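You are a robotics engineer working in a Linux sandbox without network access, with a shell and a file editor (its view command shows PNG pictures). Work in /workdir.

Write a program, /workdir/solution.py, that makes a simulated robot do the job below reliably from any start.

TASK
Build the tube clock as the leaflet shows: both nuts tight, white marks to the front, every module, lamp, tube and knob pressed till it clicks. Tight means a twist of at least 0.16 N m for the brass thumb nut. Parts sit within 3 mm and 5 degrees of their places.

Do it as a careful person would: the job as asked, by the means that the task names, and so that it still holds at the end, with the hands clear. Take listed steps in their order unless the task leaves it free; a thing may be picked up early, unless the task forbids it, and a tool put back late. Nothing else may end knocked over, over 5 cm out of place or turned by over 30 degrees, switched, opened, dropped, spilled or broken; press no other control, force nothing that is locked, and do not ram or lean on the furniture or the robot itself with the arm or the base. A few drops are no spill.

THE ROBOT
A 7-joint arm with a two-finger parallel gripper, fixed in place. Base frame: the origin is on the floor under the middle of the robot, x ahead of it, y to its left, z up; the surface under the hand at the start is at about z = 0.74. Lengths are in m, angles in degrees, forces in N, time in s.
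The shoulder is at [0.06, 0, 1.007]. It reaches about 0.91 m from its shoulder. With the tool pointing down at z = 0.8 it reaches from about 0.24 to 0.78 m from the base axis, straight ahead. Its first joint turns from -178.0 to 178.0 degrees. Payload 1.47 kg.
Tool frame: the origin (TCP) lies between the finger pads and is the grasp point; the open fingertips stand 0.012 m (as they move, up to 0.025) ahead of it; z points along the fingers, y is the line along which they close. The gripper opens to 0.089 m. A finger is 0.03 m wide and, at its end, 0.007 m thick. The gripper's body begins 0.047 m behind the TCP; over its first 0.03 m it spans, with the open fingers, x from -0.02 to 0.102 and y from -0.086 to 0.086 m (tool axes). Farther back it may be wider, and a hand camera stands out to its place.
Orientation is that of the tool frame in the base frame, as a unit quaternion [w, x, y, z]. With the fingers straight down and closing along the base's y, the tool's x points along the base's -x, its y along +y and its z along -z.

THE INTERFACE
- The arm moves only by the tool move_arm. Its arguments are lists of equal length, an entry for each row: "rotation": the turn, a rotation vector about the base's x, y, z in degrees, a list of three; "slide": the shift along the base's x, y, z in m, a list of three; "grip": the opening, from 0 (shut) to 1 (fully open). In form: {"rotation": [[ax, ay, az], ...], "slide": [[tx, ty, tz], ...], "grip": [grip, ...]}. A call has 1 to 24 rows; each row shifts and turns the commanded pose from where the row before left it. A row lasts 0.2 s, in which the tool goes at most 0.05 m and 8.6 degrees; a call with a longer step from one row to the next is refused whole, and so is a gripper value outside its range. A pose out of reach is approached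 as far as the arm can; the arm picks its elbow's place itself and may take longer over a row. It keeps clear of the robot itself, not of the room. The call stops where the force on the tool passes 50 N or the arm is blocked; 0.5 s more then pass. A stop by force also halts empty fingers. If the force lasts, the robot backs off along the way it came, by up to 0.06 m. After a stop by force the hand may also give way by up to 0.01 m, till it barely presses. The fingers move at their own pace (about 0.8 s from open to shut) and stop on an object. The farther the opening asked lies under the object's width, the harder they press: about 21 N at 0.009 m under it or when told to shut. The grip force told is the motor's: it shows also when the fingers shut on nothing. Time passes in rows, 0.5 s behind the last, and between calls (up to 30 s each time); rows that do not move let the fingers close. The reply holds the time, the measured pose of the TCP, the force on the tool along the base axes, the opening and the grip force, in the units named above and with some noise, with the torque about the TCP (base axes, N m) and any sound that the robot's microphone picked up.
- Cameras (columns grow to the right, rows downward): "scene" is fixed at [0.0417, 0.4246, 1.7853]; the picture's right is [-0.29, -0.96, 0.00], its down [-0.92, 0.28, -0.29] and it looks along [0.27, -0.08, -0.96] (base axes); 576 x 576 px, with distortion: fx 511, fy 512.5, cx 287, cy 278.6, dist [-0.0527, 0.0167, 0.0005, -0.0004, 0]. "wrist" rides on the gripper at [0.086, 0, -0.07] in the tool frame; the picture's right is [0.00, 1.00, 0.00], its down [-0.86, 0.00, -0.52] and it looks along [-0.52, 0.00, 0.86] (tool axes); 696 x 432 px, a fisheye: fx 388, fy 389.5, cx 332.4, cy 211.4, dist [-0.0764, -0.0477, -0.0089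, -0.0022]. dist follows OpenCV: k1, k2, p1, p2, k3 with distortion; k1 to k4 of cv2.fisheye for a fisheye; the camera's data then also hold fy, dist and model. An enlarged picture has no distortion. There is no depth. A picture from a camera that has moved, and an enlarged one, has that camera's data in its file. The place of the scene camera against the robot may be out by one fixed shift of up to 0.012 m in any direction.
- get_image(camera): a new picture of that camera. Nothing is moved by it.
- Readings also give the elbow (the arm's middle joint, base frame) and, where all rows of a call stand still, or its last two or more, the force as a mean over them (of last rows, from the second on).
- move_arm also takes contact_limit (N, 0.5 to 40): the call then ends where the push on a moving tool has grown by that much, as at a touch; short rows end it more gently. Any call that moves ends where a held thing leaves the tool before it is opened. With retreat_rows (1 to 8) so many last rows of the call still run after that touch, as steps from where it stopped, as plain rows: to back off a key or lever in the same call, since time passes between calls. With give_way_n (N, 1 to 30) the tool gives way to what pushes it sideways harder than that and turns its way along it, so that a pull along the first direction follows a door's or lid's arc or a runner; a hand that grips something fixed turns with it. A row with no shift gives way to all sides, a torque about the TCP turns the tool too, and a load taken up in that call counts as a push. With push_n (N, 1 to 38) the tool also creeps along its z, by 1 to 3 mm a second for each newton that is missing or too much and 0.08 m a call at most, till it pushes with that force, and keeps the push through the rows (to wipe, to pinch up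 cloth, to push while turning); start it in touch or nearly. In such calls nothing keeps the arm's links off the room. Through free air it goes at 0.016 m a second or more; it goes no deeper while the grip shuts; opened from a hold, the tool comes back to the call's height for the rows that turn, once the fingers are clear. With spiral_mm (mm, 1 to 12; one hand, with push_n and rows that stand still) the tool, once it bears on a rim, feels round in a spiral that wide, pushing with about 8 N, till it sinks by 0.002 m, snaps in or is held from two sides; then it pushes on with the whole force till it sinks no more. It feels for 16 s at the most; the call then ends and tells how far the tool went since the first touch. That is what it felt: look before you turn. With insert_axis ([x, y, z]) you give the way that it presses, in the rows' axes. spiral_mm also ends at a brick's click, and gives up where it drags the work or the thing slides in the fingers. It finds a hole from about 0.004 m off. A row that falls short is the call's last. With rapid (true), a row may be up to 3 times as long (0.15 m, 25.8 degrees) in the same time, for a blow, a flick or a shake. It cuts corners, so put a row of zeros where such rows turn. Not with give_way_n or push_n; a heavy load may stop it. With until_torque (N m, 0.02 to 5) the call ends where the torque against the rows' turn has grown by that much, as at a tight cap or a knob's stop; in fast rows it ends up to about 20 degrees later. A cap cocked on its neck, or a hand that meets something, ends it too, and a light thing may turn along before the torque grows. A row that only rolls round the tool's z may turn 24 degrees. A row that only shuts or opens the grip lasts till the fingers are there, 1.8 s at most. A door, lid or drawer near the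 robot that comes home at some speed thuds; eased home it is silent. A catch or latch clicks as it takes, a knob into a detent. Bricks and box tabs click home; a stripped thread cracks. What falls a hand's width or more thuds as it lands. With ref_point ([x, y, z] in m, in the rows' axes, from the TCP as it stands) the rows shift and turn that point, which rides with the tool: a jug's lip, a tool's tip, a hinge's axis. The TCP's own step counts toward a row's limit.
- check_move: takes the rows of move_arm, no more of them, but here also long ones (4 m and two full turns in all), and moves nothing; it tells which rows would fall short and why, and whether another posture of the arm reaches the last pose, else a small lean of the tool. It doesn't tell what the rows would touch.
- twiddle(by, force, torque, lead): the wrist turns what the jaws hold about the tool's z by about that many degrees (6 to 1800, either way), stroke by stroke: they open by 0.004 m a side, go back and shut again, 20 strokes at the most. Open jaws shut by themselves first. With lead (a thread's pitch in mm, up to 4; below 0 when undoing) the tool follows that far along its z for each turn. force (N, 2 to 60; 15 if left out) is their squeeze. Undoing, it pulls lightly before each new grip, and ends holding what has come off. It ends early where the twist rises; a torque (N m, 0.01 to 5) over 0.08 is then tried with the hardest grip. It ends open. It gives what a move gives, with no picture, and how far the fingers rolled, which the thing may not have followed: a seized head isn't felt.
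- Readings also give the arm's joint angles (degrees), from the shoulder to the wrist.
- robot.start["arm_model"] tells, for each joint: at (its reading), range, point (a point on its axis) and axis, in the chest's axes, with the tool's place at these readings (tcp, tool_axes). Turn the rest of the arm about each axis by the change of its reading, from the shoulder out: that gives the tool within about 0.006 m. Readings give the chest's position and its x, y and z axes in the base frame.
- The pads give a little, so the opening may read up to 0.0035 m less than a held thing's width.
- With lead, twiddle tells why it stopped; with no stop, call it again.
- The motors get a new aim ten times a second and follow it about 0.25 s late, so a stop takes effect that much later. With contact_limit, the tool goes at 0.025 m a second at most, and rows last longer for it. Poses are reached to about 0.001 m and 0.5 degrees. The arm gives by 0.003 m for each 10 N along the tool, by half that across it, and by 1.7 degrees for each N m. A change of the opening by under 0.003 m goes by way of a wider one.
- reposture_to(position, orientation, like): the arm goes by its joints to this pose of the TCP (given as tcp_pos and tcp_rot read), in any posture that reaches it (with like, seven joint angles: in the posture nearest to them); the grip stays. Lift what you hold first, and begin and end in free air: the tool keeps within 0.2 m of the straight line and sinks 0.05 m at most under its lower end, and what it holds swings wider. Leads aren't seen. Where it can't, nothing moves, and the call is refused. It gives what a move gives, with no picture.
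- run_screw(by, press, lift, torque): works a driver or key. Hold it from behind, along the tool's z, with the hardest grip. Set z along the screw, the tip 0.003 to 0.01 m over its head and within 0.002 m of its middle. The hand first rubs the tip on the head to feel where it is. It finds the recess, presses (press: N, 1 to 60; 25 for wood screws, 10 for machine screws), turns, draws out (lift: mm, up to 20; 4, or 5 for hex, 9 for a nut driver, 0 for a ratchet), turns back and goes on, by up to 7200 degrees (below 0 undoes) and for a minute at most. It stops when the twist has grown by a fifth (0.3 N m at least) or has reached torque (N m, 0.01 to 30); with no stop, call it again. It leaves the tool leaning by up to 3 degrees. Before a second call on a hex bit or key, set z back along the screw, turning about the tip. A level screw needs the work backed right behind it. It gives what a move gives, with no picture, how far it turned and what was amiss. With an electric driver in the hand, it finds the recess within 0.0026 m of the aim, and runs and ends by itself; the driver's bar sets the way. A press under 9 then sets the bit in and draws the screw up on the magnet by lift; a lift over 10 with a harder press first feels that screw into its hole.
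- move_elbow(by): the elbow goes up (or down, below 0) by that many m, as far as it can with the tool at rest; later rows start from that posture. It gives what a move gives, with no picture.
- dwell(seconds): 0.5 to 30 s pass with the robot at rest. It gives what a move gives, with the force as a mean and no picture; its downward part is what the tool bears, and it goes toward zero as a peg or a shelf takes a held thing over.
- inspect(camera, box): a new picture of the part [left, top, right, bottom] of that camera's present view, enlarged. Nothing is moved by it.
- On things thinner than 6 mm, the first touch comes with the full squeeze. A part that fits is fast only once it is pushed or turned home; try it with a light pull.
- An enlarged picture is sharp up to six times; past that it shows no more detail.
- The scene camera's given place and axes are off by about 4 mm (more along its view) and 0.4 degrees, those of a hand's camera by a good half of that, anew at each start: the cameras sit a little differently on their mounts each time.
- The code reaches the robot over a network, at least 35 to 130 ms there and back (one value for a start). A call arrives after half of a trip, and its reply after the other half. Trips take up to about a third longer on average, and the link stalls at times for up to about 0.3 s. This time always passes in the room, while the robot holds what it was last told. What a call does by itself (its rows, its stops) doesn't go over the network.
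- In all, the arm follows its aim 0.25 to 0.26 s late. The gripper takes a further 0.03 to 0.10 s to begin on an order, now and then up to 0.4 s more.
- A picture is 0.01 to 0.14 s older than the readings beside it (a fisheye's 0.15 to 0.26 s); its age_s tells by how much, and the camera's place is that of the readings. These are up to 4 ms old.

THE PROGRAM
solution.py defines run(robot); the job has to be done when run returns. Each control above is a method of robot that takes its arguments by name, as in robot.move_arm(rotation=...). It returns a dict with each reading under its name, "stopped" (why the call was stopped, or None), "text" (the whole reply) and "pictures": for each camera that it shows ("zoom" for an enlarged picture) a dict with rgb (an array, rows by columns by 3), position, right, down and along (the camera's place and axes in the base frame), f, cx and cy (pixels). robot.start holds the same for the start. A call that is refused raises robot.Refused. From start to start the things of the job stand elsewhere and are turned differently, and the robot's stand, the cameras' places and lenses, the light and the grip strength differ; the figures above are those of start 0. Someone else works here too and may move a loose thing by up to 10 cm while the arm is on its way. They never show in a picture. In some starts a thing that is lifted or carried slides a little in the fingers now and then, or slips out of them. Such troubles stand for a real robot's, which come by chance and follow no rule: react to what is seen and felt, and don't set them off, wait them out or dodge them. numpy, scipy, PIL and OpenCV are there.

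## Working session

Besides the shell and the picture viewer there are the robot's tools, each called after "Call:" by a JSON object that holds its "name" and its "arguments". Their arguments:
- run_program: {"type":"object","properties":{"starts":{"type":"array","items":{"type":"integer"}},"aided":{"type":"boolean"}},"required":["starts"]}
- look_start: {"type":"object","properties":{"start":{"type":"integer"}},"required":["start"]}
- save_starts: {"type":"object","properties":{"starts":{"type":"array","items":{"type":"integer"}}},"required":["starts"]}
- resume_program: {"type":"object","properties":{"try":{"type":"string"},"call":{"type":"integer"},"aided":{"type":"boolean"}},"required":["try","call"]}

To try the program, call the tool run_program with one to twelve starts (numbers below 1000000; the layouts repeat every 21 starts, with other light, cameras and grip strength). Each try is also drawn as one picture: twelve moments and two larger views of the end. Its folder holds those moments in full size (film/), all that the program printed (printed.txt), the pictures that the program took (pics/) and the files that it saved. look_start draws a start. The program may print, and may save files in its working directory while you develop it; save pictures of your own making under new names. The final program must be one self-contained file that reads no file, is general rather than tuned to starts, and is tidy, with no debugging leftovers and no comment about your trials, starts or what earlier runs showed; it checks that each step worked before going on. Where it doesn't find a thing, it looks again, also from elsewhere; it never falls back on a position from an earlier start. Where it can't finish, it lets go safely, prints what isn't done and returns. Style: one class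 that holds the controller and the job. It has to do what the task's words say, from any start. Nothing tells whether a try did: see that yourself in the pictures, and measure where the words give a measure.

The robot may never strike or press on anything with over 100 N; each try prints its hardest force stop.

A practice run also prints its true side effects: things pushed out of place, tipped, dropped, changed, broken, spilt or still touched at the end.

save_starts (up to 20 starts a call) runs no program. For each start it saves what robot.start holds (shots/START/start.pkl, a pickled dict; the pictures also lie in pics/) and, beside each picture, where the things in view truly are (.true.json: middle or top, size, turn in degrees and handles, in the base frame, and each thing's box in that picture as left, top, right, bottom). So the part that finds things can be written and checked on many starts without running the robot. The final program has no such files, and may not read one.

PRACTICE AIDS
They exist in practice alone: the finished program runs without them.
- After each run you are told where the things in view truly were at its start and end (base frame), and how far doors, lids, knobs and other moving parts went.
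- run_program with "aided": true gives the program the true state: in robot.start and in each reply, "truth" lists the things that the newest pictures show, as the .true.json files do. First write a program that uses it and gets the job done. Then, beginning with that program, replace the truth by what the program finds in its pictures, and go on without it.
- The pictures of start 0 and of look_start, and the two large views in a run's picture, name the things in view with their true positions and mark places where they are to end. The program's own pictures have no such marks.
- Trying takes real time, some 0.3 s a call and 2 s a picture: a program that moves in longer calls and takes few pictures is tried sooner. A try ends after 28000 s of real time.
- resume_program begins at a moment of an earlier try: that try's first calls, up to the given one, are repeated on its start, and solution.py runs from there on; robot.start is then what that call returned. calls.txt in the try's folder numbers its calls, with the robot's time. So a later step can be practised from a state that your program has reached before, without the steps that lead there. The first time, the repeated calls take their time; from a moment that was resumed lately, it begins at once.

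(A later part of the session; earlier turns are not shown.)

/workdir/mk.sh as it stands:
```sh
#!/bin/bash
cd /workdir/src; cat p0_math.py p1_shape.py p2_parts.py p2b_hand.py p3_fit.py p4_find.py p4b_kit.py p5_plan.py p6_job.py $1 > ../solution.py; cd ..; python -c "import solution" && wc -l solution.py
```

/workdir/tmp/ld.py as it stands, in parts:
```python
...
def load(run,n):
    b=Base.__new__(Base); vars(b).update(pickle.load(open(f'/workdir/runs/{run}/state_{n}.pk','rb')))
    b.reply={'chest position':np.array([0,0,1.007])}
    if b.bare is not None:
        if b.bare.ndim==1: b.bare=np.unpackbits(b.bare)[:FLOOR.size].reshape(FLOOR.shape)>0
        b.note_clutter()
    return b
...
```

```bash
cd /workdir; sed -n 300,622p src/p6_job.py
```

```text
                far = length((holder - thing.T)[:2, 3]) / 1000 + max(0, length(holder[:2, 3] - self.shoulder()[:2]) - 620) / 50
                places += [(holder @ turn(Z, spin), far) for spin in range(0, 360, 15 if part.is_round else 180)]
        rests = part.rests[np.unique(np.round(tilt_of(part.rests) / 4), return_index=True)[1]] if part.is_round else part.rests
        spots = free_spots(self.relief(thing), self.shoulder(), part.size.max() / 2)
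        for spot, rest, yaw in itertools.product(spots, rests, range(0, 360, 15)):
            T, tilt = moved(turn(Z, yaw) @ rest, spot), tilt_of(rest)
            tilt = min(tilt, 180 - tilt) if thing.kind in REVERSIBLE else tilt
            awry = abs(abs(wrap(heading(T[:3, 2]) - self.inward(spot))) - 75) / 60 * (10 < tilt < 170)
            if tilt < tilt_of(thing.T) + 35 and not (part.keyed and tilt < 10):
                places += [(moved(T, drop * Z), 1 + tilt / 20 + 3 * (tilt > 10) + awry + drop / 8)
                           for drop in ((0, 4, 8, 12) if part.size.max() < 30 else (0,))]
        places = [(T, cost + self.rng.random() / 2) for T, cost in places if length((T - thing.T)[:2, 3]) >= away]
        return self.plan(thing, *zip(*places), 68) if places else None

    def pick(self, thing, views, move):
        """Takes hold of a part, after a last look from just above it."""
        part = PARTS[thing.kind]
        goal = thing.T @ move.grasp
        tips = apply(goal, finger_reach(move.grip.width) * Z)
        above = max(28, apply(thing.T, part.corners)[:, 2].max() + 10 - tips[2]) * way_out(goal)
        self.opening = min(move.grip.width + 2 * move.gap, WIDEST)
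        self.travel(moved(goal, above))
        view, others = self.look(middle_of(part, thing.T), part.size.max() + 30, thing), self.others(thing)
        T = refine([view, *views], thing.kind, thing.T, self.ground(thing), others, (2, 1.2, 0.8, 0.5)).T
        if edge_support([view], part, T, others, 0.7) < 0.25:
            self.forget(thing)
            raise Trouble(f"the {thing.kind} is no longer where it was")
        thing.T, goal = T, T @ move.grasp
        self.move(moved(goal, above - 10 * unit(above)))
        self.move(goal, 5, contact_limit=4)
        if (self.tool() - goal)[2, 3] > 3:
            raise Trouble(f"the fingers met something on their way to the {thing.kind}")
        self.squeeze(move.grip.width)
        if abs(self.width() + 1 - move.grip.width) > 4:
            raise Trouble(f"the fingers didn't close on the {thing.kind}")
        off = inv(goal) @ self.tool()
        move.grasp = move.grasp @ nudge([off[0, 3], 0, off[2, 3], 0, turn_of(off)[1], 0])
        self.forget(thing)
        self.held, move.origin = move, T

    def carried(self):
        return self.tool() @ inv(self.held.grasp)

    def check_hold(self):
        """Sees whether the held part has slid or turned between the pads."""
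        part, tool, T = PARTS[self.held.kind], self.tool(), self.carried()
        view = self.look(middle_of(part, T), part.size.max() + 40)
        T = slid(view, part, T, tool @ shift(z=finger_reach(self.held.grip.width) - 6), self.others())
        self.held.grasp = inv(T) @ tool

    def bring(self, target):
        """Takes the held part over its target and lowers it till it touches."""
        part = PARTS[self.held.kind]
        above = 10 - min(0, headroom(widened(self.ground(), 3), part.skin[:, :3], target))
        self.travel(moved(target, above * Z) @ self.held.grasp)
        self.check_hold()
        self.move(moved(target, (above - 4) * Z) @ self.held.grasp, 8)
        self.clicked = False
        self.move(moved(target, -2 * Z) @ self.held.grasp, 4, contact_limit=3)

    def height_over(self, target):
        return (self.carried() - target)[2, 3]

    def push(self, force, path, **options):
        self.follow(path, push_n=force, insert_axis=[0, 0, -1], **options)

    def lift(self):
        """Raises the held part, from a seat with a light pull only. Tells whether it came free."""
        start, seated = self.aim, any(is_at(self.carried(), seat) for seat in SEATS[self.held.kind])
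        for attempt in range(2):
            if self.move(moved(start, 16 * Z), 4, contact_limit=4 if seated else 15):
                return True
            self.move(start, 3)
        return False

    def insert(self, target, clicks):
        """Brings the held part into its hole or onto its stud, feeling for the way where it doesn't go in."""
        def is_home():
            return self.clicked if clicks else self.height_over(target) < 1.5

        def push_on(force):
            height = np.inf
            while not is_home() and -3 < self.height_over(target) < height - 1:
                height = self.height_over(target)
                self.push(force, [self.aim] * 8)

        force, axis = 14 if clicks else 5, pose(target[:3, 3])
        sway = np.sin(np.arange(1, 17) * np.pi / 4) * (self.held.kind != "fascia")
        for attempt in range(3):
            self.bring(target)
            push_on(force if self.height_over(target) < 2.5 else 5)
            if not is_home() and self.height_over(target) > 4:
                self.push(8, [self.aim] * 3, spiral_mm=3 + attempt / 2)
            if not is_home() and self.height_over(target) > 4:
                self.push(6, axis @ turn(Z, (6 + 2.5 * attempt) * sway) @ inv(axis) @ self.aim)
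            push_on(force)
            if is_home() or self.height_over(target) < 2.5 or not self.lift():
                return
        raise Trouble(f"the {self.held.kind} didn't go in")

    def press(self, thing):
        """Presses on top of a part with shut fingers till it clicks."""
        tools = thing.T @ shift(z=PARTS[thing.kind].size[2] + finger_reach(0)) @ turn(Z, np.arange(0, 360, 15)) @ DOWN
        cost = strain_of(tools, self.shoulder(), 5) + crowding_of(moved(tools, -2 * Z), self.relief(thing), 0, 0)
        self.opening, goal = 0, tools[np.argmin(cost)]
        self.travel(moved(goal, 25 * Z))
        self.move(moved(goal, -2 * Z), 4, contact_limit=3)
        for force in (18, 26, 34):
            if not self.clicked:
                self.push(force, [self.aim] * 8)
        self.move(moved(goal, 30 * Z), 10, rest=2)

    def start_thread(self, seat):
        """Sets the held nut on its stud and turns it till it holds against a light pull."""
        seat = seat @ turn(Z, posture(seat @ self.held.grasp, self.shoulder()).last + 120)
        axis = pose(seat[:3, 3])
        for attempt in range(3):
            self.bring(seat)
            self.push(3, axis @ turn(Z, -20.0 * np.arange(1, 12)) @ inv(axis) @ self.aim)
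            start = self.aim
            if not self.move(moved(start, 6 * Z), 1, contact_limit=3.5):
                self.move(start)
                return
        raise Trouble("the nut didn't take on its thread")

    def regrip(self, seat):
        """Opens the fingers around a nut on its stud, turns the hand back and grips the nut again."""
        held, self.held = self.held, None
        self.grip(held.grip.width + 10)
        hold = pose(seat[:3, 3] + (4 + finger_reach(held.grip.width)) * Z) @ turn(Z, heading(self.aim[:3, 0])) @ DOWN
        back = -110 - posture(hold, self.shoulder()).last
        self.follow([*line(self.aim, hold, 5), *hold @ turn(Z, np.linspace(0, back, int(abs(back) / 23) + 2)[1:])])
        self.squeeze(held.grip.width)
        self.held = held

    def tighten(self, seat):
        """Runs a started nut down its stud, stroke by stroke, and turns it tight."""
        strokes = np.arange(1, 11)
        for stroke in range(16):
            self.regrip(seat)
            if not self.follow(self.aim @ pose(np.outer(strokes * 22 / 360, Z)) @ turn(Z, 22.0 * strokes), until_torque=0.1):
                for torque in (0.26, 0.21, 0.18):
                    self.regrip(seat)
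                    self.follow(self.aim @ turn(Z, 2.7 * np.arange(1, 25)), until_torque=torque)
                    if "torque" in str(self.reply["stopped"]):
                        return
        raise Trouble("the nut didn't get tight")

    def release(self, target):
        """Lets go of the held part and draws the hand away; the part is noted to be at the target or under it."""
        held, self.held = self.held, None
        drop = np.clip(gap_under(held.kind, target, self.ground()), 0, 15)
        thing = Record(kind=held.kind, T=moved(target, -drop * Z), mark=held.mark, done=False)
        self.things.append(thing)
        self.grip(held.grip.width + 2 * held.gap)
        tips = apply(self.aim, finger_reach(held.grip.width) * Z)
        rise = max(28, apply(target, PARTS[held.kind].corners)[:, 2].max() + 10 - tips[2])
        self.move(moved(self.aim, rise * way_out(self.aim)), 10, rest=2)
        return thing

    def put_down(self, target):
        if any(length((target - holder)[:3, 3]) < 2 for holder in HOLDERS.get(self.held.kind, [])):
            self.insert(target, False)
        else:
            self.bring(target)
        self.release(target)

    def rearrange(self, thing, views, away=0):
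        """Puts a part where it can be taken better. Tells whether there was a way."""
        move = self.plan_to_rest(thing, away)
        if move:
            self.pick(thing, views, move)
            if not self.lift():
                raise Trouble(f"the {thing.kind} is stuck")
            self.put_down(move.target)
        return move is not None

    def make_room(self, thing):
        """Moves away a loose part that keeps the fingers from this one. Tells whether there was one."""
        others = [other for other in self.things if not other.done and other is not thing]
        for other in sorted(others, key=lambda other: length((other.T - thing.T)[:2, 3]))[:4]:
            self.forget(other)
            helps = self.plan_to_rest(thing)
            self.things.append(other)
            if helps and (views := self.examine(other)) and self.rearrange(other, views, 60):
                return True
        return False

    def shove(self, thing):
        """Pushes a part that can't be pinched as it lies a little toward the clock, with shut fingers."""
        middle = middle_of(PARTS[thing.kind], thing.T)
        turned, back, side, lean = np.array(list(itertools.product(
            range(-90, 91, 15), range(12, 60, 2), (-90, 90), range(-24, 25, 12)))).T
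        frames = pose(middle) @ turn(Z, heading(middle) + turned) @ pose(np.outer(back, X))
        tools = frames @ turn(Z, side) @ DOWN @ turn(Y, lean) @ shift(z=-finger_reach(0))
        tools = moved(tools, np.outer(1.5 - headroom(widened(self.ground(thing), 2), fingers(0, 0).corners, tools), Z))
        cost = strain_of(tools, self.shoulder(), 25) + np.abs(turned) / 30 + back / 10 + np.abs(tools[:, 2, 3] - middle[2]) / 20
        cost[cost < np.inf] += crowding_of(tools[cost < np.inf], widened(self.relief(), 2), 0, 0)
        if not np.isfinite(cost.min()):
            raise Trouble(f"the {thing.kind} can't be reached")
        self.opening, goal, way = 0, tools[np.argmin(cost)], -frames[np.argmin(cost), :3, 0]
        self.travel(moved(goal, 25 * Z))
        self.move(moved(goal, -4 * Z), 4, contact_limit=3)
        self.move(moved(self.aim, Z))
        self.move(moved(self.aim, 25 * way), 3, contact_limit=5)
        self.follow([moved(self.aim, step - 3 * way) for step in (0 * Z, 15 * Z, 30 * Z)])
        self.forget(thing)
        self.find_again(thing.kind, [middle])

    def recover(self):
        """Gets the hand empty and free. A part that it still holds goes back to where it came from."""
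        if self.held and self.width() > 3:
            self.held.grip = Record(width=self.width() + 1)
            with contextlib.suppress(Trouble):
                if self.lift():
                    self.put_down(self.held.origin)
        self.held = None
        self.grip(max(self.opening, self.width() + 8))
        self.move(moved(self.aim, np.clip(140 - self.aim[2, 3], 0, 60) * way_out(self.aim)), 10)

    # ----- The job -----------------------------------------------------------

    def loose(self, kind):
        return [thing for thing in self.things if thing.kind == kind and not thing.done]

    def open_seats(self, kind):
        return [seat for seat in SEATS[kind]
                if not any(thing.done and thing.kind == kind and is_at(thing.T, seat) for thing in self.things)]

    def sits(self, thing):
        """Whether a part that was just put in place shows there."""
        part, others = PARTS[thing.kind], self.others(thing)
        middle = middle_of(part, thing.T)
        views = [self.look(middle, part.size.max() + 30, thing)]
        for side in (40, -40, None):
            find = refine(views, thing.kind, thing.T, self.ground(thing), others, (1.5, 1, 0.6, 0.5))
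            if find.support > 0.3 and length(middle_of(part, find.T) - middle) < 2.5 and tilt_of(find.T) < 4.5:
                return True
            if side:
                views.append(self.view(middle, part.size.max() + 30, 220 + part.size.max() / 3, self.inward(middle) + side, 40, thing))
        return False

    def mount(self, thing, views, move):
        """Takes a part to its seat and makes it fast there."""
        kind, part, seat = thing.kind, PARTS[thing.kind], move.target
        self.pick(thing, views, move)
        self.clicked = False
        free = self.lift()
        if not free and not is_at(thing.T, seat):
            raise Trouble(f"the {kind} is stuck")
        if kind == "nut":
            if free:
                self.start_thread(seat)
            self.tighten(seat)
        elif free:
            self.insert(seat, part.clicks)
        thing = self.release(seat)
        if part.clicks and not self.clicked:
            self.press(thing)
        thing.done = self.clicked or self.sits(thing)
        if not thing.done:
            self.forget(thing)
            raise Trouble(f"the {kind} doesn't sit in its place")

    def attempt(self, thing, seat=None):
        """One try at bringing a part to its seat, or nearer to that."""
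        near = middle_of(PARTS[thing.kind], thing.T)
        try:
            views = self.examine(thing)
            if not views:
                self.forget(thing)
                raise Trouble(f"the {thing.kind} isn't where it was")
            move = None if seat is None else self.plan_to_seat(thing, seat)
            if move:
                self.mount(thing, views, move)
            elif not self.rearrange(thing, views) and not self.make_room(thing):
                self.shove(thing)
        except Trouble as trouble:
            print(f"Trying again: {trouble}.")
            last = self.tool()[:3, 3]
            self.recover()
            self.find_again(thing.kind, [last, near] if length((last - near)[:2]) > 150 else [near])

    def tidy(self):
        """Stands up the tubes and lamps that lie about, the highest first, so that they are out of the way."""
        for attempt in range(10):
            fallen = [thing for thing in self.loose("tube") + self.loose("lamp") if tilt_of(thing.T) > 6]
            if fallen:
                self.attempt(max(fallen, key=lambda thing: middle_of(PARTS[thing.kind], thing.T)[2] + 15 * attempt * self.rng.random()))

    def install(self, kind):
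        """Fills all seats of a kind, taking first what is on a seat already, then what is nearest to the arm."""
        tries = 0
        while seats := self.open_seats(kind):
            if not self.loose(kind):
                self.find_again(kind, [])
            if not self.loose(kind) or tries == 8 or self.reply["clock"] > PATIENCE:
                raise Trouble(f"a {kind} couldn't be {'put in place' if self.loose(kind) else 'found'}")
            begun = [(thing, seat) for thing in self.loose(kind) for seat in seats if is_at(thing.T, seat)]
            nearest = min(self.loose(kind), key=lambda thing: length(thing.T[:3, 3] - self.shoulder()) + 60 * tries * self.rng.random())
            self.attempt(*(begun[0] if begun else (nearest, seats[0])))
            tries = tries + 1 if len(self.open_seats(kind)) == len(seats) else 0

    def build(self):
        self.locate_clock()
        self.survey()
        self.tidy()
        for kind in SEATS:
            self.install(kind)

    def run(self):
        try:
            self.build()
        except Trouble as trouble:
            print(f"Giving up: {trouble}.")
            self.recover()
        self.move(moved(self.aim, max(0, 180 - self.aim[2, 3]) * Z))
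        left = [kind for kind in SEATS if self.open_seats(kind)]
        print("Not done: " + ", ".join(left) + "." if left else "The clock is built.")


def run(robot):
    ClockBuilder(robot).run()
```

```bash
cd /workdir; cat src/p3_fit.py
```

```text
# ---------------------------------------------------------------------------
# Reliefs: the height of what stands on the table, in cells of 1 mm.
# ---------------------------------------------------------------------------
RELIEF_CORNER, RELIEF_SIZE = np.array([-640, -400]), np.array([1281, 841])
CELLS = np.dstack(np.mgrid[:RELIEF_SIZE[0], :RELIEF_SIZE[1]]) + RELIEF_CORNER


def cell_of(points):
    return np.clip((points[..., :2] - RELIEF_CORNER + 0.5).astype(int), 0, RELIEF_SIZE - 1)


def height_under(relief, points):
    cell = cell_of(points)
    return relief[cell[..., 0], cell[..., 1]]


def with_solids(relief, solids, T=np.eye(4)):
    relief = relief.copy()
    for body in solids:
        planes, cells = body.planes @ inv(T) + (0, 0, 1e-9, 0), cell_of(apply(T, body.corners))
        box = tuple(slice(low, high + 1) for low, high in zip(cells.min(0), cells.max(0)))
        z = -(CELLS[box] @ planes[:, :2].T + planes[:, 3]) / planes[:, 2]
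        top, bottom = z[..., planes[:, 2] > 0].min(-1), z[..., planes[:, 2] < 0].max(-1)
        relief[box] = np.where(top >= bottom, np.maximum(top, relief[box]), relief[box])
    return relief


def widened(relief, margin):
    """Lets what is high grow sideways by the margin, or shrink if that is below 0."""
    disc = cv2.getStructuringElement(cv2.MORPH_ELLIPSE, (2 * abs(margin) + 1, 2 * abs(margin) + 1))
    return (cv2.dilate if margin > 0 else cv2.erode)(relief, disc)


def headroom(relief, points, poses):
    """How far the points, put at each pose, could sink before they touch the relief."""
    points = apply(poses, points)
    return (points[..., 2] - height_under(relief, points)).min(-1)


FLOOR = with_solids(np.full(RELIEF_SIZE, TABLE, np.float32), [MAT_SLAB])
BARE_KIT = with_solids(FLOOR, FIXTURES.solids)


# ---------------------------------------------------------------------------
# Fitting shapes to the edges in pictures. A view has image, f, centre, camera
# (its pose) and hand (the fingers that may hide things, as a shape and a pose).
# ---------------------------------------------------------------------------
def project(view, points, T=np.eye(4)):
    """Pixels of points that are given in the frame T."""
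    p = apply(inv(view.camera) @ T, points)
    return view.centre + view.f * p[..., :2] / np.maximum(p[..., 2:], 1.0)


def sample(image, pixels, border=cv2.BORDER_REPLICATE):
    flat = pixels.reshape(-1, 2).astype(np.float32)
    grid = np.vstack([flat, np.zeros((-len(flat) % 512 or 512, 2), np.float32)]).reshape(-1, 512, 2)
    values = cv2.remap(image, grid, None, cv2.INTER_LINEAR, borderMode=border)
    return values.reshape(-1, *image.shape[2:])[:len(flat)].reshape(*pixels.shape[:-1], *image.shape[2:])


def in_frame(view, points):
    pixels = project(view, points)
    return np.all((pixels > 3) & (pixels < np.array(view.image.shape[1::-1]) - 4), axis=-1)


def in_sight(view, points, others=()):
    """Which points lie in the picture and behind neither the hand nor the other (shape, pose) pairs."""
    seen = in_frame(view, points)
    for form, T in [*others, *view.hand]:
        if seen.any():
            seen[seen] = ~hidden(form.solids, apply(inv(T), view.camera[:3, 3]), apply(inv(T), points[seen]))
    return seen


def edge_samples(view, form, T, others=()):
    """The shape's visible edge points (own frame), with their pixels and normals in the picture."""
    points, tangents = contour(form, apply(inv(T), view.camera[:3, 3]))
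    seen = in_sight(view, apply(T, points), others)
    points, tangents = points[seen], tangents[seen]
    pixels = project(view, points, T)
    along = unit(project(view, points + 0.1 * tangents, T) - pixels)
    return points, pixels, along[:, ::-1] * (-1, 1)


def edge_matches(view, form, T, span, others=()):
    """Looks across each model edge, up to span mm, for the picture's edge."""
    points, pixels, normals = edge_samples(view, form, T, others)
    scale = view.f / length(apply(T, points) - view.camera[:3, 3])
    reach = int(np.ceil(max(span * scale.mean(), 2.0))) + 2 if len(points) else 3
    steps = np.arange(-reach - 1, reach + 2.0)
    sideways = normals[:, ::-1] * (1, -1)
    profile = np.mean([sample(view.image, (pixels + k * sideways)[:, None] + steps[:, None] * normals[:, None])
                       for k in (-2, 0, 2)], axis=0)
    slope = length(profile[:, 2:] - profile[:, :-2])
    contrast = slope / (25 + np.maximum(profile[:, 2:], profile[:, :-2]).mean(2))
    peak = (slope[:, 1:-1] >= slope[:, :-2]) & (slope[:, 1:-1] > slope[:, 2:])
    offsets = steps[2:-2]
    strength = peak * contrast[:, 1:-1] ** 2 / (contrast[:, 1:-1] ** 2 + 0.09 ** 2)
    best = np.argmax(strength * np.exp(-(offsets / reach) ** 2), axis=1)
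    row = np.arange(len(points))
    before, top, after = (slope[row, best + k] for k in range(3))
    offset = offsets[best] + np.clip(0.5 * (before - after) / (before - 2 * top + after - 1e-6), -0.5, 0.5)
    return Record(points=points, normals=normals, pixels=pixels + offset[:, None] * normals,
                  weight=strength[row, best], scale=scale, miss=offset / scale)


def misses(view, match, T):
    return np.sum((project(view, match.points, T) - match.pixels) * match.normals, axis=1) / match.scale


def solve(residual, weight, x, stiffness, width):
    """Robust Gauss-Newton steps; stiffness draws x toward zero."""
    for _ in range(4):
        r = residual(x)
        J = np.stack([residual(x + 0.01 * e) - r for e in np.eye(len(x))], axis=1) / 0.01
        w = weight / (1 + (r / width) ** 2) ** 2
        x = x - np.linalg.solve(J.T @ (w[:, None] * J) + np.diag(stiffness), J.T @ (w * r) + stiffness * x)
    return x


def fit(views, form, T, frame, stiffness, others=(), spans=(2.5, 1.5, 0.8, 0.5)):
    """Shifts and turns the pose T, along and about the frame's axes, till the shape's edges lie on the pictures'."""
    def place(x):
        return frame @ nudge(x) @ inv(frame) @ T

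    def residual(x):
        there = place(x)
        return np.concatenate([misses(view, match, there) for view, match in zip(views, matches)])

    x = np.zeros(6)
    for span in spans:
        matches = [edge_matches(view, form, place(x), span, others) for view in views]
        x = solve(residual, np.concatenate([match.weight for match in matches]), x, np.array(stiffness), 0.6 * span)
    return place(x)


def edge_support(views, form, T, others=(), slack=0.45):
    """The share of the shape's visible edges that the pictures bear out."""
    matches = [edge_matches(view, form, T, 2 * slack, others) for view in views]
    votes = np.concatenate([m.weight * np.exp(-(m.miss / np.maximum(slack, 1.2 / m.scale)) ** 2) for m in matches])
    return votes.sum() / max(len(votes), 40)
```

```bash
cd /workdir; cat src/p4_find.py; cat tmp/ld.py tmp/lg.sh tmp/ed.py
```

```text
# ---------------------------------------------------------------------------
# Finding parts by their colours. A tint is (warmth, greenness, lightness):
# logarithms of the light, taken against the mat's own colour.
# ---------------------------------------------------------------------------
# A material's tints, and how far they spread: along the hue, across it and in lightness.
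MATERIALS = {
    "mat": [((0, 0, 0), (0.3, 0.2, 2.0))],
    "wood": [((2.0, 0.05, 0.2), (0.5, 0.33, 1.7)), ((1.7, 0.35, 1.2), (0.55, 0.35, 0.7))],
    "black": [((0.4, -0.1, -3.0), (0.9, 0.4, 1.6))],
    "pcb": [((0.6, -0.2, -1.5), (0.6, 0.35, 3.5))],
    "walnut": [((1.4, -0.45, -2.5), (1.2, 0.35, 1.7))],
    "glass": [((0.95, 0, -1.0), (0.65, 0.3, 2.4))],
    "mica": [((1.2, 0, -0.6), (0.5, 0.25, 2.2))],
    "white": [((0.7, -0.1, 0.4), (0.55, 0.35, 2.0))],
    "steel": [((0.8, -0.15, 0), (0.55, 0.35, 2.2))],
    "cream": [((1.45, 0.3, 0.3), (0.75, 0.4, 2.0))],
    "brass": [((2.9, 1.0, -0.5), (1.7, 0.9, 3.0)), ((1.1, 0.6, 1.6), (1.1, 0.6, 0.6))],
    "yellow": [((3.6, 2.0, 0), (2.2, 0.6, 2.5))],
    "red": [((3.2, -2.5, -2.5), (2.8, 0.6, 2.5))],
    "blue": [((-2.2, -0.7, -2.0), (1.7, 0.55, 2.0))],
    "orange": [((2.9, -0.6, -1.3), (1.4, 0.35, 1.6))],
}


def light_of(rgb):
    """Undoes the camera's tone curve."""
    return -np.log(1 - (np.asarray(rgb, np.float32) / 255) ** 2.2 / 1.03)


def draw_maps(view, mat):
    """Gives a view its small maps, of about a pixel to the mm: the tints, and the grain of its edges.

    The grain holds the cosine and sine of twice an edge's direction, scaled by how clear the edge is."""
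    size = round(len(view.image) * view.distance / view.f)
    small = cv2.resize(view.image, (size, size), interpolation=cv2.INTER_AREA)
    down, across = np.gradient(small, axis=(0, 1)) / (25 + small.mean(2, keepdims=True))
    field = np.stack([down ** 2 - across ** 2, -2 * down * across], axis=-1).sum(2)
    view.grain = cv2.GaussianBlur(field / (np.sum(down ** 2 + across ** 2, axis=2)[..., None] + 0.008), (0, 0), 0.8)
    view.tints, view.maps = tints_of(small, mat), {}


def on_map(view, points, T=np.eye(4)):
    return (project(view, points, T) + 0.5) * (len(view.tints) / len(view.image)) - 0.5


def tints_of(rgb, mat):
    red, green, blue = np.moveaxis(np.log(light_of(rgb) / mat + 0.02), -1, 0)
    return np.stack([red - blue, 2 * green - red - blue, green], axis=-1).astype(np.float32)


def likeness(tints, material):
    like = 0.0
    for middle, spread in MATERIALS[material]:
        axes = turn(Z, heading(np.array(middle)))[:3, :3] / spread
        like = np.maximum(like, 1 / (1 + np.sum(((tints - np.float32(middle)) @ np.float32(axes)) ** 2, axis=-1) ** 3))
    return like


def silhouette(view, solids, T=np.eye(4), margin=1):
    """Where the solids show, in the view's small maps."""
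    mask = np.zeros(view.tints.shape[:2], np.uint8)
    for body in solids:
        pixels = np.clip(on_map(view, body.corners, T), -2000, 2000)
        cv2.fillConvexPoly(mask, cv2.convexHull((pixels * 8).astype(np.int32)), 1, shift=3)
    return widened(mask, margin) > 0


def evidence(view, material):
    """A map from 1, where the view shows the material and not what lies bare there, to -1."""
    if "bare" not in view.maps:
        bare = np.maximum(likeness(view.tints, "mat"), likeness(view.tints, "wood") * ~silhouette(view, [MAT_SLAB], margin=-2))
        for colour in {body.colour for body in FIXTURES.solids} - {"mat"}:
            there = silhouette(view, [body for body in FIXTURES.solids if body.colour == colour], margin=2)
            bare[there] = np.maximum(bare[there], likeness(view.tints[there], colour))
        view.maps["bare"] = bare
    like, bare = likeness(view.tints, material), view.maps["bare"]
    return like * (1 - 1.1 * bare) - (1 - like) * (0.6 + 0.4 * bare)


def cover(view, known):
    """Weighs each pixel: not at all on the hand, and against any new find on the known (shape, pose) pairs."""
    view.weight, view.taken = np.ones(view.tints.shape[:2], np.float32), np.zeros(view.tints.shape[:2], bool)
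    for form, T in known:
        if in_frame(view, apply(T, form.skin[::20, :3])).any():
            view.taken |= silhouette(view, form.solids, T)
    view.weight[view.taken] = 0.5
    for form, T in view.hand:
        view.weight[silhouette(view, form.solids, T, 3)] = 0
    view.proofs = {}


def proof(view, material):
    """The weighed evidence and its weight, as the two layers of a map."""
    if material not in view.maps:
        view.maps[material] = evidence(view, material)
    if material not in view.proofs:
        view.proofs[material] = np.dstack([np.where(view.taken, -0.1, view.maps[material]) * view.weight, view.weight])
    return view.proofs[material]


def bare_table(views):
    """The relief's cells that hold the mat, or in which some view shows the table's wood."""
    cells, bare = np.dstack([CELLS, np.full(RELIEF_SIZE, TABLE)]), FLOOR > TABLE
    for view in views:
        wood = cv2.GaussianBlur(np.float32(likeness(view.tints, "wood") * view.weight), (0, 0), 1.5)
        bare |= sample(wood, on_map(view, cells), cv2.BORDER_CONSTANT) > 0.5
    return widened(widened(np.uint8(bare), -4), 4) > 0


def clutter_of(bare):
    """A relief that covers the large things on the table. Behind the clock, where the leaflet stands, they are tall."""
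    taken = widened(widened(np.uint8(~bare), -24), 27)
    taken[:, :cell_of(MAT)[:, 1].min() - 12] = 0
    behind = (np.abs(CELLS[..., 0]) < 280) & (CELLS[..., 1] > MAT[:, 1].max())
    rise = np.where(behind, 2.5, 0.08) * cv2.distanceTransform(taken, cv2.DIST_L2, 3)
    return np.where(taken, np.minimum(73 + rise, 280), TABLE).astype(np.float32)


def colour_merit(views, part, poses):
    """How well the pictures show the part's colours at each of the poses, from about -1 to 1."""
    votes, seen = np.zeros((2, len(poses)))
    points, normals, index = part.probes[:, :3], part.probes[:, 3:6], part.probes[:, 6]
    for view in views:
        eyes = apply(inv(poses), view.camera[None, :3, 3])
        facing = np.maximum(unit(eyes - points.mean(0))[:, 0] @ normals.T, 0)
        pixels = on_map(view, points, poses)
        total = sum(np.einsum("pn,pnk->kp", facing[:, index == k],
                              sample(proof(view, body.colour), pixels[:, index == k], cv2.BORDER_CONSTANT))
                    for k, body in enumerate(part.solids))
        votes += total[0] / (len(points) / 4)
        seen += total[1] / facing.sum(1)
    return votes / np.maximum(seen, min(len(views), 1.5) * min(1.0, 150 / part.size.max()))


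def outline_merit(views, part, poses):
    """How well the pictures' edges run along the part's at each of the poses, from about -1 to 1."""
    votes, seen = np.zeros((2, len(poses)))
    e = part.rims
    for view in views:
        rays = unit(apply(inv(poses), view.camera[None, :3, 3])[:, 0] - part.middle)
        first, second = rays @ e[:, 6:9].T, rays @ e[:, 9:12].T
        index, k = np.nonzero((np.maximum(first, second) > -0.1) & ((np.minimum(first, second) < 0.1) | (e[:, 12] > 0)))
        pixels, ahead = on_map(view, np.stack([e[k, :3], e[k, :3] + e[k, 3:6]], axis=1), poses[index]).swapaxes(0, 1)
        x, y = unit(ahead - pixels).T
        weight = sample(view.weight * ~view.taken, pixels, cv2.BORDER_CONSTANT) / np.bincount(index)[index]
        cosine, sine = sample(view.grain, pixels).T
        votes += np.bincount(index, weight * (cosine * (x * x - y * y) + sine * 2 * x * y), len(poses))
        seen += np.bincount(index, weight, len(poses))
    return votes / np.maximum(seen, min(len(views), 1.5) * min(1.0, 150 / part.size.max()))


def showing(views, point, radius=0.0):
    """The views that take in a place."""
    return [view for view in views if in_frame(view, point + radius * np.array([0 * X, X, -X, Y, -Y])).any()]


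def likely_places(views, part, colour, ground, room):
    """Yields the places in the room (a mask of cells) where the views show a patch of the colour, the best first."""
    radius = 2.0 if colour == "orange" else part.size[1] / 4
    heights = np.array([above for above in (7, 15, 28, 42) if above < 0.7 * part.size[2] + 5])
    grid = np.moveaxis(np.mgrid[-560:560:3.0, -230:330:3.0], 0, -1)
    grid = grid[height_under(room, grid)]
    points = np.stack([np.c_[grid, height_under(ground, grid) + above] for above in heights])
    total = np.zeros((*points.shape[:-1], 2), np.float32)
    for view in views:
        patches, around = (cv2.GaussianBlur(proof(view, colour), (0, 0), radius * k / 1.5) for k in (1, 4))
        patches[..., 0] -= 0.7 * np.maximum(around[..., 0] + 0.2, 0)
        strength, straight = (cv2.GaussianBlur(edges, (0, 0), part.size[1] / 3) for edges in (length(view.grain), view.grain))
        patches[..., 0] -= np.clip(0.6 - 6 * (strength - length(straight)), 0, 0.6) * patches[..., 1]
        seen = in_frame(view, points)
        total[seen] += sample(patches, on_map(view, points[seen]))
    merit = total[..., 0] / np.maximum(total[..., 1], min(len(views), 1.7)) - heights[:, None] ** 2 / 9000
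    merit[total[..., 1] < 0.3] = -1
    while merit.max() > -0.5:
        place = points[np.unravel_index(np.argmax(merit), merit.shape)]
        merit[:, length(grid - place[:2]) < max(18, 0.3 * part.size.max())] = -1
        yield Record(colour=colour, at=place)


def rough_merit(views, part, poses):
    return outline_merit(views, part, poses) + 0.5 * colour_merit(views, part, poses)


def hunt(views, part, place, ground, rng):
    """By random search, a few unlike poses that suit the pictures and bring the part's colour near a place."""
    count, tilts, large = 1500, tilt_of(part.rests), part.size.max() > 30
    odds = 1 / (np.abs(tilts - tilts[:, None]) < 8).sum(1)
    lean = rng.normal(0, 22, (count, 3)) * (rng.random((count, 1)) < 0.3 * large) * (1, 1, 0)
    poses = turn(Z, rng.uniform(0, 360, count)) @ turn(lean) @ part.rests[rng.choice(len(odds), count, p=odds / odds.sum())]
    points, bodies = part.probes[:, :3], [part.solids[int(k)] for k in part.probes[:, 6]]
    anchors = rng.choice(points[[body.colour == place.colour for body in bodies]], (count, 1))
    poses = moved(poses, place.at - apply(poses, anchors)[:, 0] + rng.normal(0, 3, (count, 3)))
    poses = moved(poses, -np.outer(headroom(ground, points, poses), Z))
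    arm = np.array([np.delete(part.size, k).max() / 2 for k in range(3)])
    spread = np.r_[3 + part.size / 25, np.minimum(np.degrees(3.5 / arm), 15 if large else 5)]
    unplugged = points[[body.edges != "none" for body in bodies]]
    for share in (1.3, 1, 0.7, 0.5, 0.35, 0.2, 0):
        gap = np.minimum(np.abs(headroom(ground, points, poses)), np.abs(headroom(ground, unplugged, poses)))
        merit = rough_merit(views, part, poses) - 0.015 * gap
        poses, merit = poses[np.argsort(-merit)], -np.sort(-merit)
        niche = np.round(1.4 * poses[:, 2, :3] * (Z if part.is_round else 1)) @ (9, 3, 1)
        rank = np.cumsum(niche[:, None] == niche, axis=1).diagonal()
        best, leaders = poses[rank <= 10][:30], poses[(rank == 1) & (merit > max(0.3, 0.75 * merit[0]))][:3]
        steps = pose(part.middle) @ nudge(rng.normal(0, 1, (10 * len(best), 6)) * spread * share) @ pose(-part.middle)
        poses = np.concatenate([best, np.repeat(best, 10, axis=0) @ steps])
    return leaders


def middle_of(part, T):
    return apply(T, part.middle)


def is_at(T, place):
    """Whether a part stands upright over a seat or a holder."""
    return length((T - place)[:2, 3]) < 4 and tilt_of(T) < 8


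def gap_under(kind, T, ground):
    """How far a part is above the ground, or above the holder or seat that it is in."""
    gaps = [T[2, 3] - place[2, 3] for place in SEATS[kind] + HOLDERS.get(kind, [])
            if length((T - place)[:2, 3]) < (3 if tilt_of(T) < 5 else 8)]
    points = np.vstack([PARTS[kind].corners, PARTS[kind].edges[::5, :3]])
    return min([headroom(ground, points, T), *gaps], key=abs)


def settled(kind, T, ground):
    """The pose made level with the part's nearest way of resting, and put on what bears it."""
    part = PARTS[kind]
    up, ups = T[2, :3], part.rests[:, 2, :3]
    if part.is_round:
        ups = (turn(Z, heading(up) - heading(ups))[:, :3, :3] @ ups[..., None])[..., 0]
    frame = pose(middle_of(part, T))
    T = frame @ swing(T[:3, :3] @ ups[np.argmin(angle_between(ups, up))], Z) @ inv(frame) @ T
    gap = gap_under(kind, T, ground)
    return moved(T, (0, 0, -gap * (abs(gap) < 9)))


def mark_spin(views, part, T, others):
    """The turn about its axis that brings a tube's or lamp's mark where it shows, and the mark's contrast."""
    spins, stripe = np.arange(0, 360, 2.0), next(body.corners for body in part.solids if body.colour == "white")
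    (half, _, high), (_, front, low) = stripe.max(0), stripe.min(0)
    rings = apply(T @ turn(Z, spins), [(0, front, z) for z in np.linspace(low + 2, high - 2, 4)])
    flank = int(round(np.degrees((half + 1.3) / -front) / 2))
    contrast = np.full((len(views), len(spins)), np.nan)
    for k, view in enumerate(views):
        facing = np.sum(unit(view.camera[:3, 3] - rings[:, 0]) * -(T @ turn(Z, spins))[:, :3, 1], axis=1)
        seen = in_sight(view, rings.reshape(-1, 3), others).reshape(-1, 4).all(1) & (facing > 0.15)
        light = np.log(sample(view.image, project(view, rings)).min(-1) + 12).min(1)
        core = np.minimum(np.roll(light, flank // 4), np.roll(light, -(flank // 4)))
        step = core - np.maximum(np.roll(light, flank), np.roll(light, -flank))
        contrast[k, seen] = step[seen]
    votes = np.nansum(contrast, 0) / np.maximum(np.isfinite(contrast).sum(0), 1)
    votes = sum(np.roll(votes, k) for k in (-1, 0, 1)) / 3
    return spins[np.argmax(votes)], votes.max()


def refine(views, kind, T, ground, others, spans=(2.5, 1.5, 0.8, 0.5)):
    """Fits a part to the pictures, starting from the pose T. Gives its pose and how well that is borne out."""
    part = PARTS[kind]

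    def fitted(T, free, spans):
        frame = pose(middle_of(part, T)) @ turn(Z, heading(T[:3, 2]))
        lying = part.is_round and abs(T[2, 2]) < 0.1
        stiffness = (0.3, 0.3, 0.3, 0.02, 0.02, 0.02) if free else (0.3, 0.3, 60, 0.02 if lying else 1e5, 1e5, 0.02)
        T = fit(views, part, T, frame, stiffness, others, spans)
        afloat = min(0.2, 0.03 * max(0, abs(gap_under(kind, T, ground)) - 2))
        return Record(kind=kind, T=T, support=edge_support(views, part, T, others) - 0.04 * free - afloat)

    free = fitted(T, True, spans)
    finds = [free, fitted(settled(kind, free.T, ground), False, spans[1:]), fitted(settled(kind, T, ground), False, spans)]
    find = max(finds, key=lambda find: find.support)
    find.merit = find.support + 0.25 * colour_merit(views, part, find.T[None])[0] + 0.04 * find.T[2, 2]
    return find


def flipped(part, T):
    return T @ pose(part.middle) @ turn(Z if part.keyed and not part.is_round else X, 180) @ pose(-part.middle)


def appraise(views, kind, poses, ground, others):
    """The best fit from any of the poses, also with the part the other way round, and with its mark sought."""
    part = PARTS[kind]
    find = max((refine(views, kind, T, ground, others) for T in poses), key=lambda find: find.merit)
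    if kind not in REVERSIBLE:
        find = max(find, refine(views, kind, flipped(part, find.T), ground, others), key=lambda find: find.merit)
    elif tilt_of(find.T) > 90:
        find.T = flipped(part, find.T)
    spin, contrast = mark_spin(views, part, find.T, others) if part.marked else (0, 0)
    if contrast > 0.3:
        find = refine(views, kind, find.T @ turn(Z, spin), ground, others, (1.2, 0.8, 0.5))
    find.mark, find.done = contrast, False
    return find


def slid(view, part, T, pads, others):
    """The pose of a held part, which may have slid between the pads (a frame like the tool's) or turned about them."""
    steps = np.mgrid[-6:7:1.5, :1, -6:13:1.5, :1, -24:25:3, :1].reshape(6, -1).T
    poses = pads @ nudge(steps) @ inv(pads) @ T
    guess = poses[np.argmax(rough_merit([view], part, poses) - 0.006 * length(steps * (1, 0, 1, 0, 0.4, 0)))]
    sideways = 2 if part.keyed and not part.is_round else 1e5
    fits = [fit([view], part, start, pads, (3, 100, 3, sideways, 0.3, sideways), others, (1.5, 1, 0.6, 0.5)) for start in (T, guess)]
    supports = [edge_support([view], part, option, others) for option in (T, *fits)]
    return (T, *fits)[np.argmax(np.array(supports) - (0, 0.05, 0.1))]
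import sys,time,pickle,os,glob; sys.path.insert(0,'/workdir')
os.chdir('/workdir/tmp')
from solution import *
def load(run,n):
    b=Base.__new__(Base); vars(b).update(pickle.load(open(f'/workdir/runs/{run}/state_{n}.pk','rb')))
    b.reply={'chest position':np.array([0,0,1.007])}
    if b.bare is not None:
        if b.bare.ndim==1: b.bare=np.unpackbits(b.bare)[:FLOOR.size].reshape(FLOOR.shape)>0
        b.note_clutter()
    return b
def relief_pic(b,rel=None,box=(-640,640,-400,440),s=1):
    rel=b.relief() if rel is None else rel
    im=cv2.applyColorMap(np.uint8(np.clip((rel+12)/150,0,1)**0.6*255),cv2.COLORMAP_TURBO)
    im=im[box[0]+640:box[1]+640,box[2]+400:box[3]+400].transpose(1,0,2)[::-1]
    im=cv2.resize(im,None,fx=s,fy=s,interpolation=cv2.INTER_NEAREST).copy()
    for x in range(-600,601,100): cv2.putText(im,str(x),(int((x-box[0])*s)-12,12),0,.4,(255,255,255),1)
    for y in range(-400,401,100): cv2.putText(im,str(y),(0,int((box[3]-y)*s)+3),0,.4,(255,255,255),1)
    return im
def loadview(run,n,b=None):
    d=pickle.load(open(f'/workdir/runs/{run}/view_{n}.pk','rb'))
    ns=sorted(int(p.split('_')[-1][:-3]) for p in glob.glob(f'/workdir/runs/{run}/view_*.pk'))
    fs=sorted(glob.glob(f'/workdir/runs/{run}/pics/*_zoom.png'),key=lambda p:int(os.path.basename(p).split('_')[0]))
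    f=fs[ns.index(n)-len(ns)]
    rgb=cv2.imread(f)[:,:,::-1].copy()
    v=Record(rgb=rgb,image=cv2.GaussianBlur(np.float32(rgb),(0,0),1),name=str(n),**d)
    v.hand=[(fingers(round(d['width']),round(d['width'])),d['tool'])]
    draw_maps(v,d['mat']); cover(v,[(PARTS[k],T) for k,T,w in d['things'] if not w])
    v.others=[(FIXTURES,np.eye(4))]+[(PARTS[k],T) for k,T,w in d['things'] if not w]
    return v
def overlay(v,items,size=450,crop=True,g=0.7,flip=True,pad=1.15):
    P=np.vstack([edge_samples(v,f,T)[1] for f,T in items]+[np.zeros((0,2))])
    im=(255*(v.rgb[:,:,::-1]/255.)**g).astype('u1')
    if crop and len(P): lo,hi=P.min(0),P.max(0); c=(lo+hi)/2; h=(hi-lo).max()/2*pad+5
    else: c=np.array([348,348.]); h=348
    s=size/2/h; M=np.array([[s,0,size/2-s*c[0]],[0,s,size/2-s*c[1]]])
    if flip: M=np.array([[-s,0,size/2+s*c[0]],[0,-s,size/2+s*c[1]]])
    im=cv2.warpAffine(im,M,(size,size),flags=cv2.INTER_CUBIC)
    for p in P@M[:,:2].T+M[:,2]: cv2.circle(im,(int(p[0]*16),int(p[1]*16)),12,(255,0,255),-1,cv2.LINE_AA,4)
    cv2.putText(im,v.name,(4,14),0,.5,(0,255,0),1); return im
def sheet(ims,cols,out='/workdir/tmp/a.png'):
    ims=list(ims)
    while len(ims)%cols: ims.append(ims[0]*0)
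    cv2.imwrite(out,np.vstack([np.hstack(ims[i:i+cols]) for i in range(0,len(ims),cols)]))
def rect(v,O,U,W,lo,hi,s,st=2,g=0.6):
    x,y=np.meshgrid(np.arange(lo[0],hi[0],1/s),np.arange(hi[1],lo[1],-1/s))
    uv=project(v,np.array(O)+x[...,None]*U+y[...,None]*W).astype('f4')
    im=cv2.remap(v.rgb,uv[...,0],uv[...,1],cv2.INTER_CUBIC)[:,:,::-1]; im=(255*(im/255.)**g).astype('u1'); o=im.copy()
    for a in range(-500,500,st):
        x=int(round((a-lo[0])*s)); y=int(round((hi[1]-a)*s))
        cv2.line(o,(x,0),(x,2000),(0,255,0),1); cv2.line(o,(0,y),(2000,y),(0,255,0),1)
    im=cv2.addWeighted(im,.82,o,.18,0)
    for a in range(-500,500,st*2):
        x=int(round((a-lo[0])*s)); y=int(round((hi[1]-a)*s))
        cv2.putText(im,str(a),(x-8,10),0,.38,(255,0,255),1); cv2.putText(im,str(a),(0,y+3),0,.38,(255,0,255),1)
    return im
def pack(ims,out='/workdir/tmp/a.png'):
    H=max(i.shape[0] for i in ims); cv2.imwrite(out,np.hstack([np.pad(i,((0,H-i.shape[0]),(0,4),(0,0))) for i in ims]))
def sharpness(views,form,T):
    s=[]
    for v in views:
        _,p,n=edge_samples(v,form,T,v.others)
        a,b=sample(v.image,p+1.2*n),sample(v.image,p-1.2*n)
        c=np.linalg.norm(a-b,axis=1)/(40+np.maximum(a,b).mean(1)); s.append(np.sqrt(c+0.01))
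    return np.concatenate(s).mean()
def tune(build,par,sets,rounds=(0.5,0.2,0.1),fixed=(),stiff=(.3,.3,1e4,1e5,1e5,.02)):
    """sets: list of [views,T]"""
    par=dict(par)
    for st in rounds:
        form=build(**par)
        for s in sets: s[1]=fit(s[0],form,s[1],pose(s[1][:3,3]),stiff,s[0][0].others,(max(2.5*st,.5),0.5))
        for k in par:
            if k in fixed: continue
            sc=[]
            for j in range(-3,4):
                form=build(**{**par,k:par[k]+st*j}); sc.append(np.mean([sharpness(V,form,T) for V,T in sets]))
            par[k]=round(par[k]+st*(np.argmax(sc)-3),2)
    return {k:float(v) for k,v in par.items()}
#!/bin/bash
# lg.sh run from to [all]
awk -v a=$2 -v b=$3 '$1>=a && $1<=b' /workdir/runs/$1/log.txt | { if [ -z "$4" ]; then grep -v '^ *[0-9]* *[0-9]*    \.' ; else grep -v move_e | { if [ "$4" = q ]; then cat; else sed 's/ q \[[^]]*\]//'; fi; }; fi; } | sed -e 's/stopped in row \([0-9]*\): the force on the tool changed by as much as was asked[^[]* part/TOUCH\1 part/' -e "s/'contact_limit': /cl/" -e 's/  */ /g' | cut -c1-230
def sub(f,a,b):
    s=open('/workdir/src/'+f).read(); assert s.count(a)==1,(f,a,s.count(a)); open('/workdir/src/'+f,'w').write(s.replace(a,b))
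def span(f,a,b,new):
    s=open('/workdir/src/'+f).read(); assert s.count(a)==1,(f,a,s.count(a)); i=s.index(a); j=s.index(b,i+1) if b else len(s)
    open('/workdir/src/'+f,'w').write(s[:i]+new+s[j:])
```

```bash
cd /workdir; rm -f tmp/resume*.pk; cp -r src src_bak4; ./mk.sh dev_tail.py; ls runs; ls runs/026_start31 runs/026_start31/pics | head -30; ls runs/025_start29/state* runs/025_start31/state* | tr '\n' ' '; python - <<'E'
import json,glob
d=json.load(open(glob.glob('/workdir/shots/10/pics/*scene.true.json')[0]))
for t in (d if isinstance(d,list) else d.get('things',d)):
    print(t['name'][:30],t.get('centre'),t.get('size'),t.get('yaw'))
E
```

```text
1799 solution.py
014_start0
014_start12
014_start4
014_start9
019_start12
021_start0
021_start1
021_start2
021_start3
021_start4
021_start6
023_start2
023_start5
023_start6
023_start7
023_start8
025_start26
025_start28
025_start29
025_start30
025_start31
026_start31
runs/026_start31:
calls.txt
film
film.png
log.txt
pics
printed.txt
solution.py
view_124.pk
view_141.pk

runs/026_start31/pics:
147_zoom.json
147_zoom.png
150_zoom.json
150_zoom.png
170_zoom.json
170_zoom.png
runs/025_start29/state_113.pk runs/025_start29/state_136.pk runs/025_start29/state_14.pk runs/025_start29/state_158.pk runs/025_start29/state_181.pk runs/025_start29/state_203.pk runs/025_start29/state_224.pk runs/025_start29/state_247.pk runs/025_start29/state_269.pk runs/025_start29/state_288.pk runs/025_start29/state_306.pk runs/025_start29/state_323.pk runs/025_start29/state_339.pk runs/025_start29/state_355.pk runs/025_start29/state_371.pk runs/025_start29/state_386.pk runs/025_start29/state_401.pk runs/025_start29/state_417.pk runs/025_start29/state_433.pk runs/025_start29/state_448.pk runs/025_start29/state_50.pk runs/025_start29/state_68.pk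 runs/025_start29/state_92.pk runs/025_start31/state_103.pk runs/025_start31/state_121.pk runs/025_start31/state_128.pk runs/025_start31/state_13.pk runs/025_start31/state_136.pk runs/025_start31/state_144.pk runs/025_start31/state_48.pk runs/025_start31/state_67.pk runs/025_start31/state_86.pk brass spacer [0.037, 0.551, 0.759] [0.014, 0.013, 0.014] 89.0
brass spacer [0.063, 0.724, 0.747] [0.014, 0.013, 0.014] 44.0
gold fascia [0.316, 0.344, 0.768] [0.332, 0.044, 0.004] -45.0
brass thumb nut [0.495, 0.17, 0.76] [0.024, 0.024, 0.016] -45.0
brass thumb nut [0.537, 0.127, 0.76] [0.024, 0.024, 0.016] -45.0
digit tube [0.23, 0.612, 0.793] [0.026, 0.026, 0.075] -45.0
digit tube [0.184, 0.658, 0.793] [0.026, 0.026, 0.075] -10.0
digit tube [0.138, 0.704, 0.793] [0.026, 0.026, 0.075] -95.0
digit tube [0.583, 0.258, 0.793] [0.026, 0.026, 0.075] -25.0
digit tube [0.629, 0.212, 0.793] [0.026, 0.026, 0.075] -115.0
digit tube [0.675, 0.166, 0.793] [0.026, 0.026, 0.075] -45.0
colon lamp [0.088, 0.647, 0.787] [0.013, 0.013, 0.062] -45.0
colon lamp [0.619, 0.117, 0.787] [0.013, 0.013, 0.062] -45.0
red power module [0.29, 0.679, 0.768] [0.044, 0.028, 0.023] -45.0
blue timer module [0.226, 0.742, 0.766] [0.044, 0.028, 0.018] 45.0
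yellow receiver module [0.651, 0.318, 0.767] [0.044, 0.028, 0.021] -45.0
```

```bash
cd /workdir; python - <<'E'
import cv2,numpy as np
ims=[cv2.resize(cv2.imread(f),(500,500)) for f in ['runs/026_start31/pics/150_zoom.png','runs/026_start31/pics/170_zoom.png']]
import glob
s=cv2.imread(glob.glob('shots/10/pics/*scene.png')[0]); ims.append(cv2.resize(s,(500,500)))
cv2.imwrite('tmp/a.png',np.hstack(ims))
E
```

```text
(no output)
```

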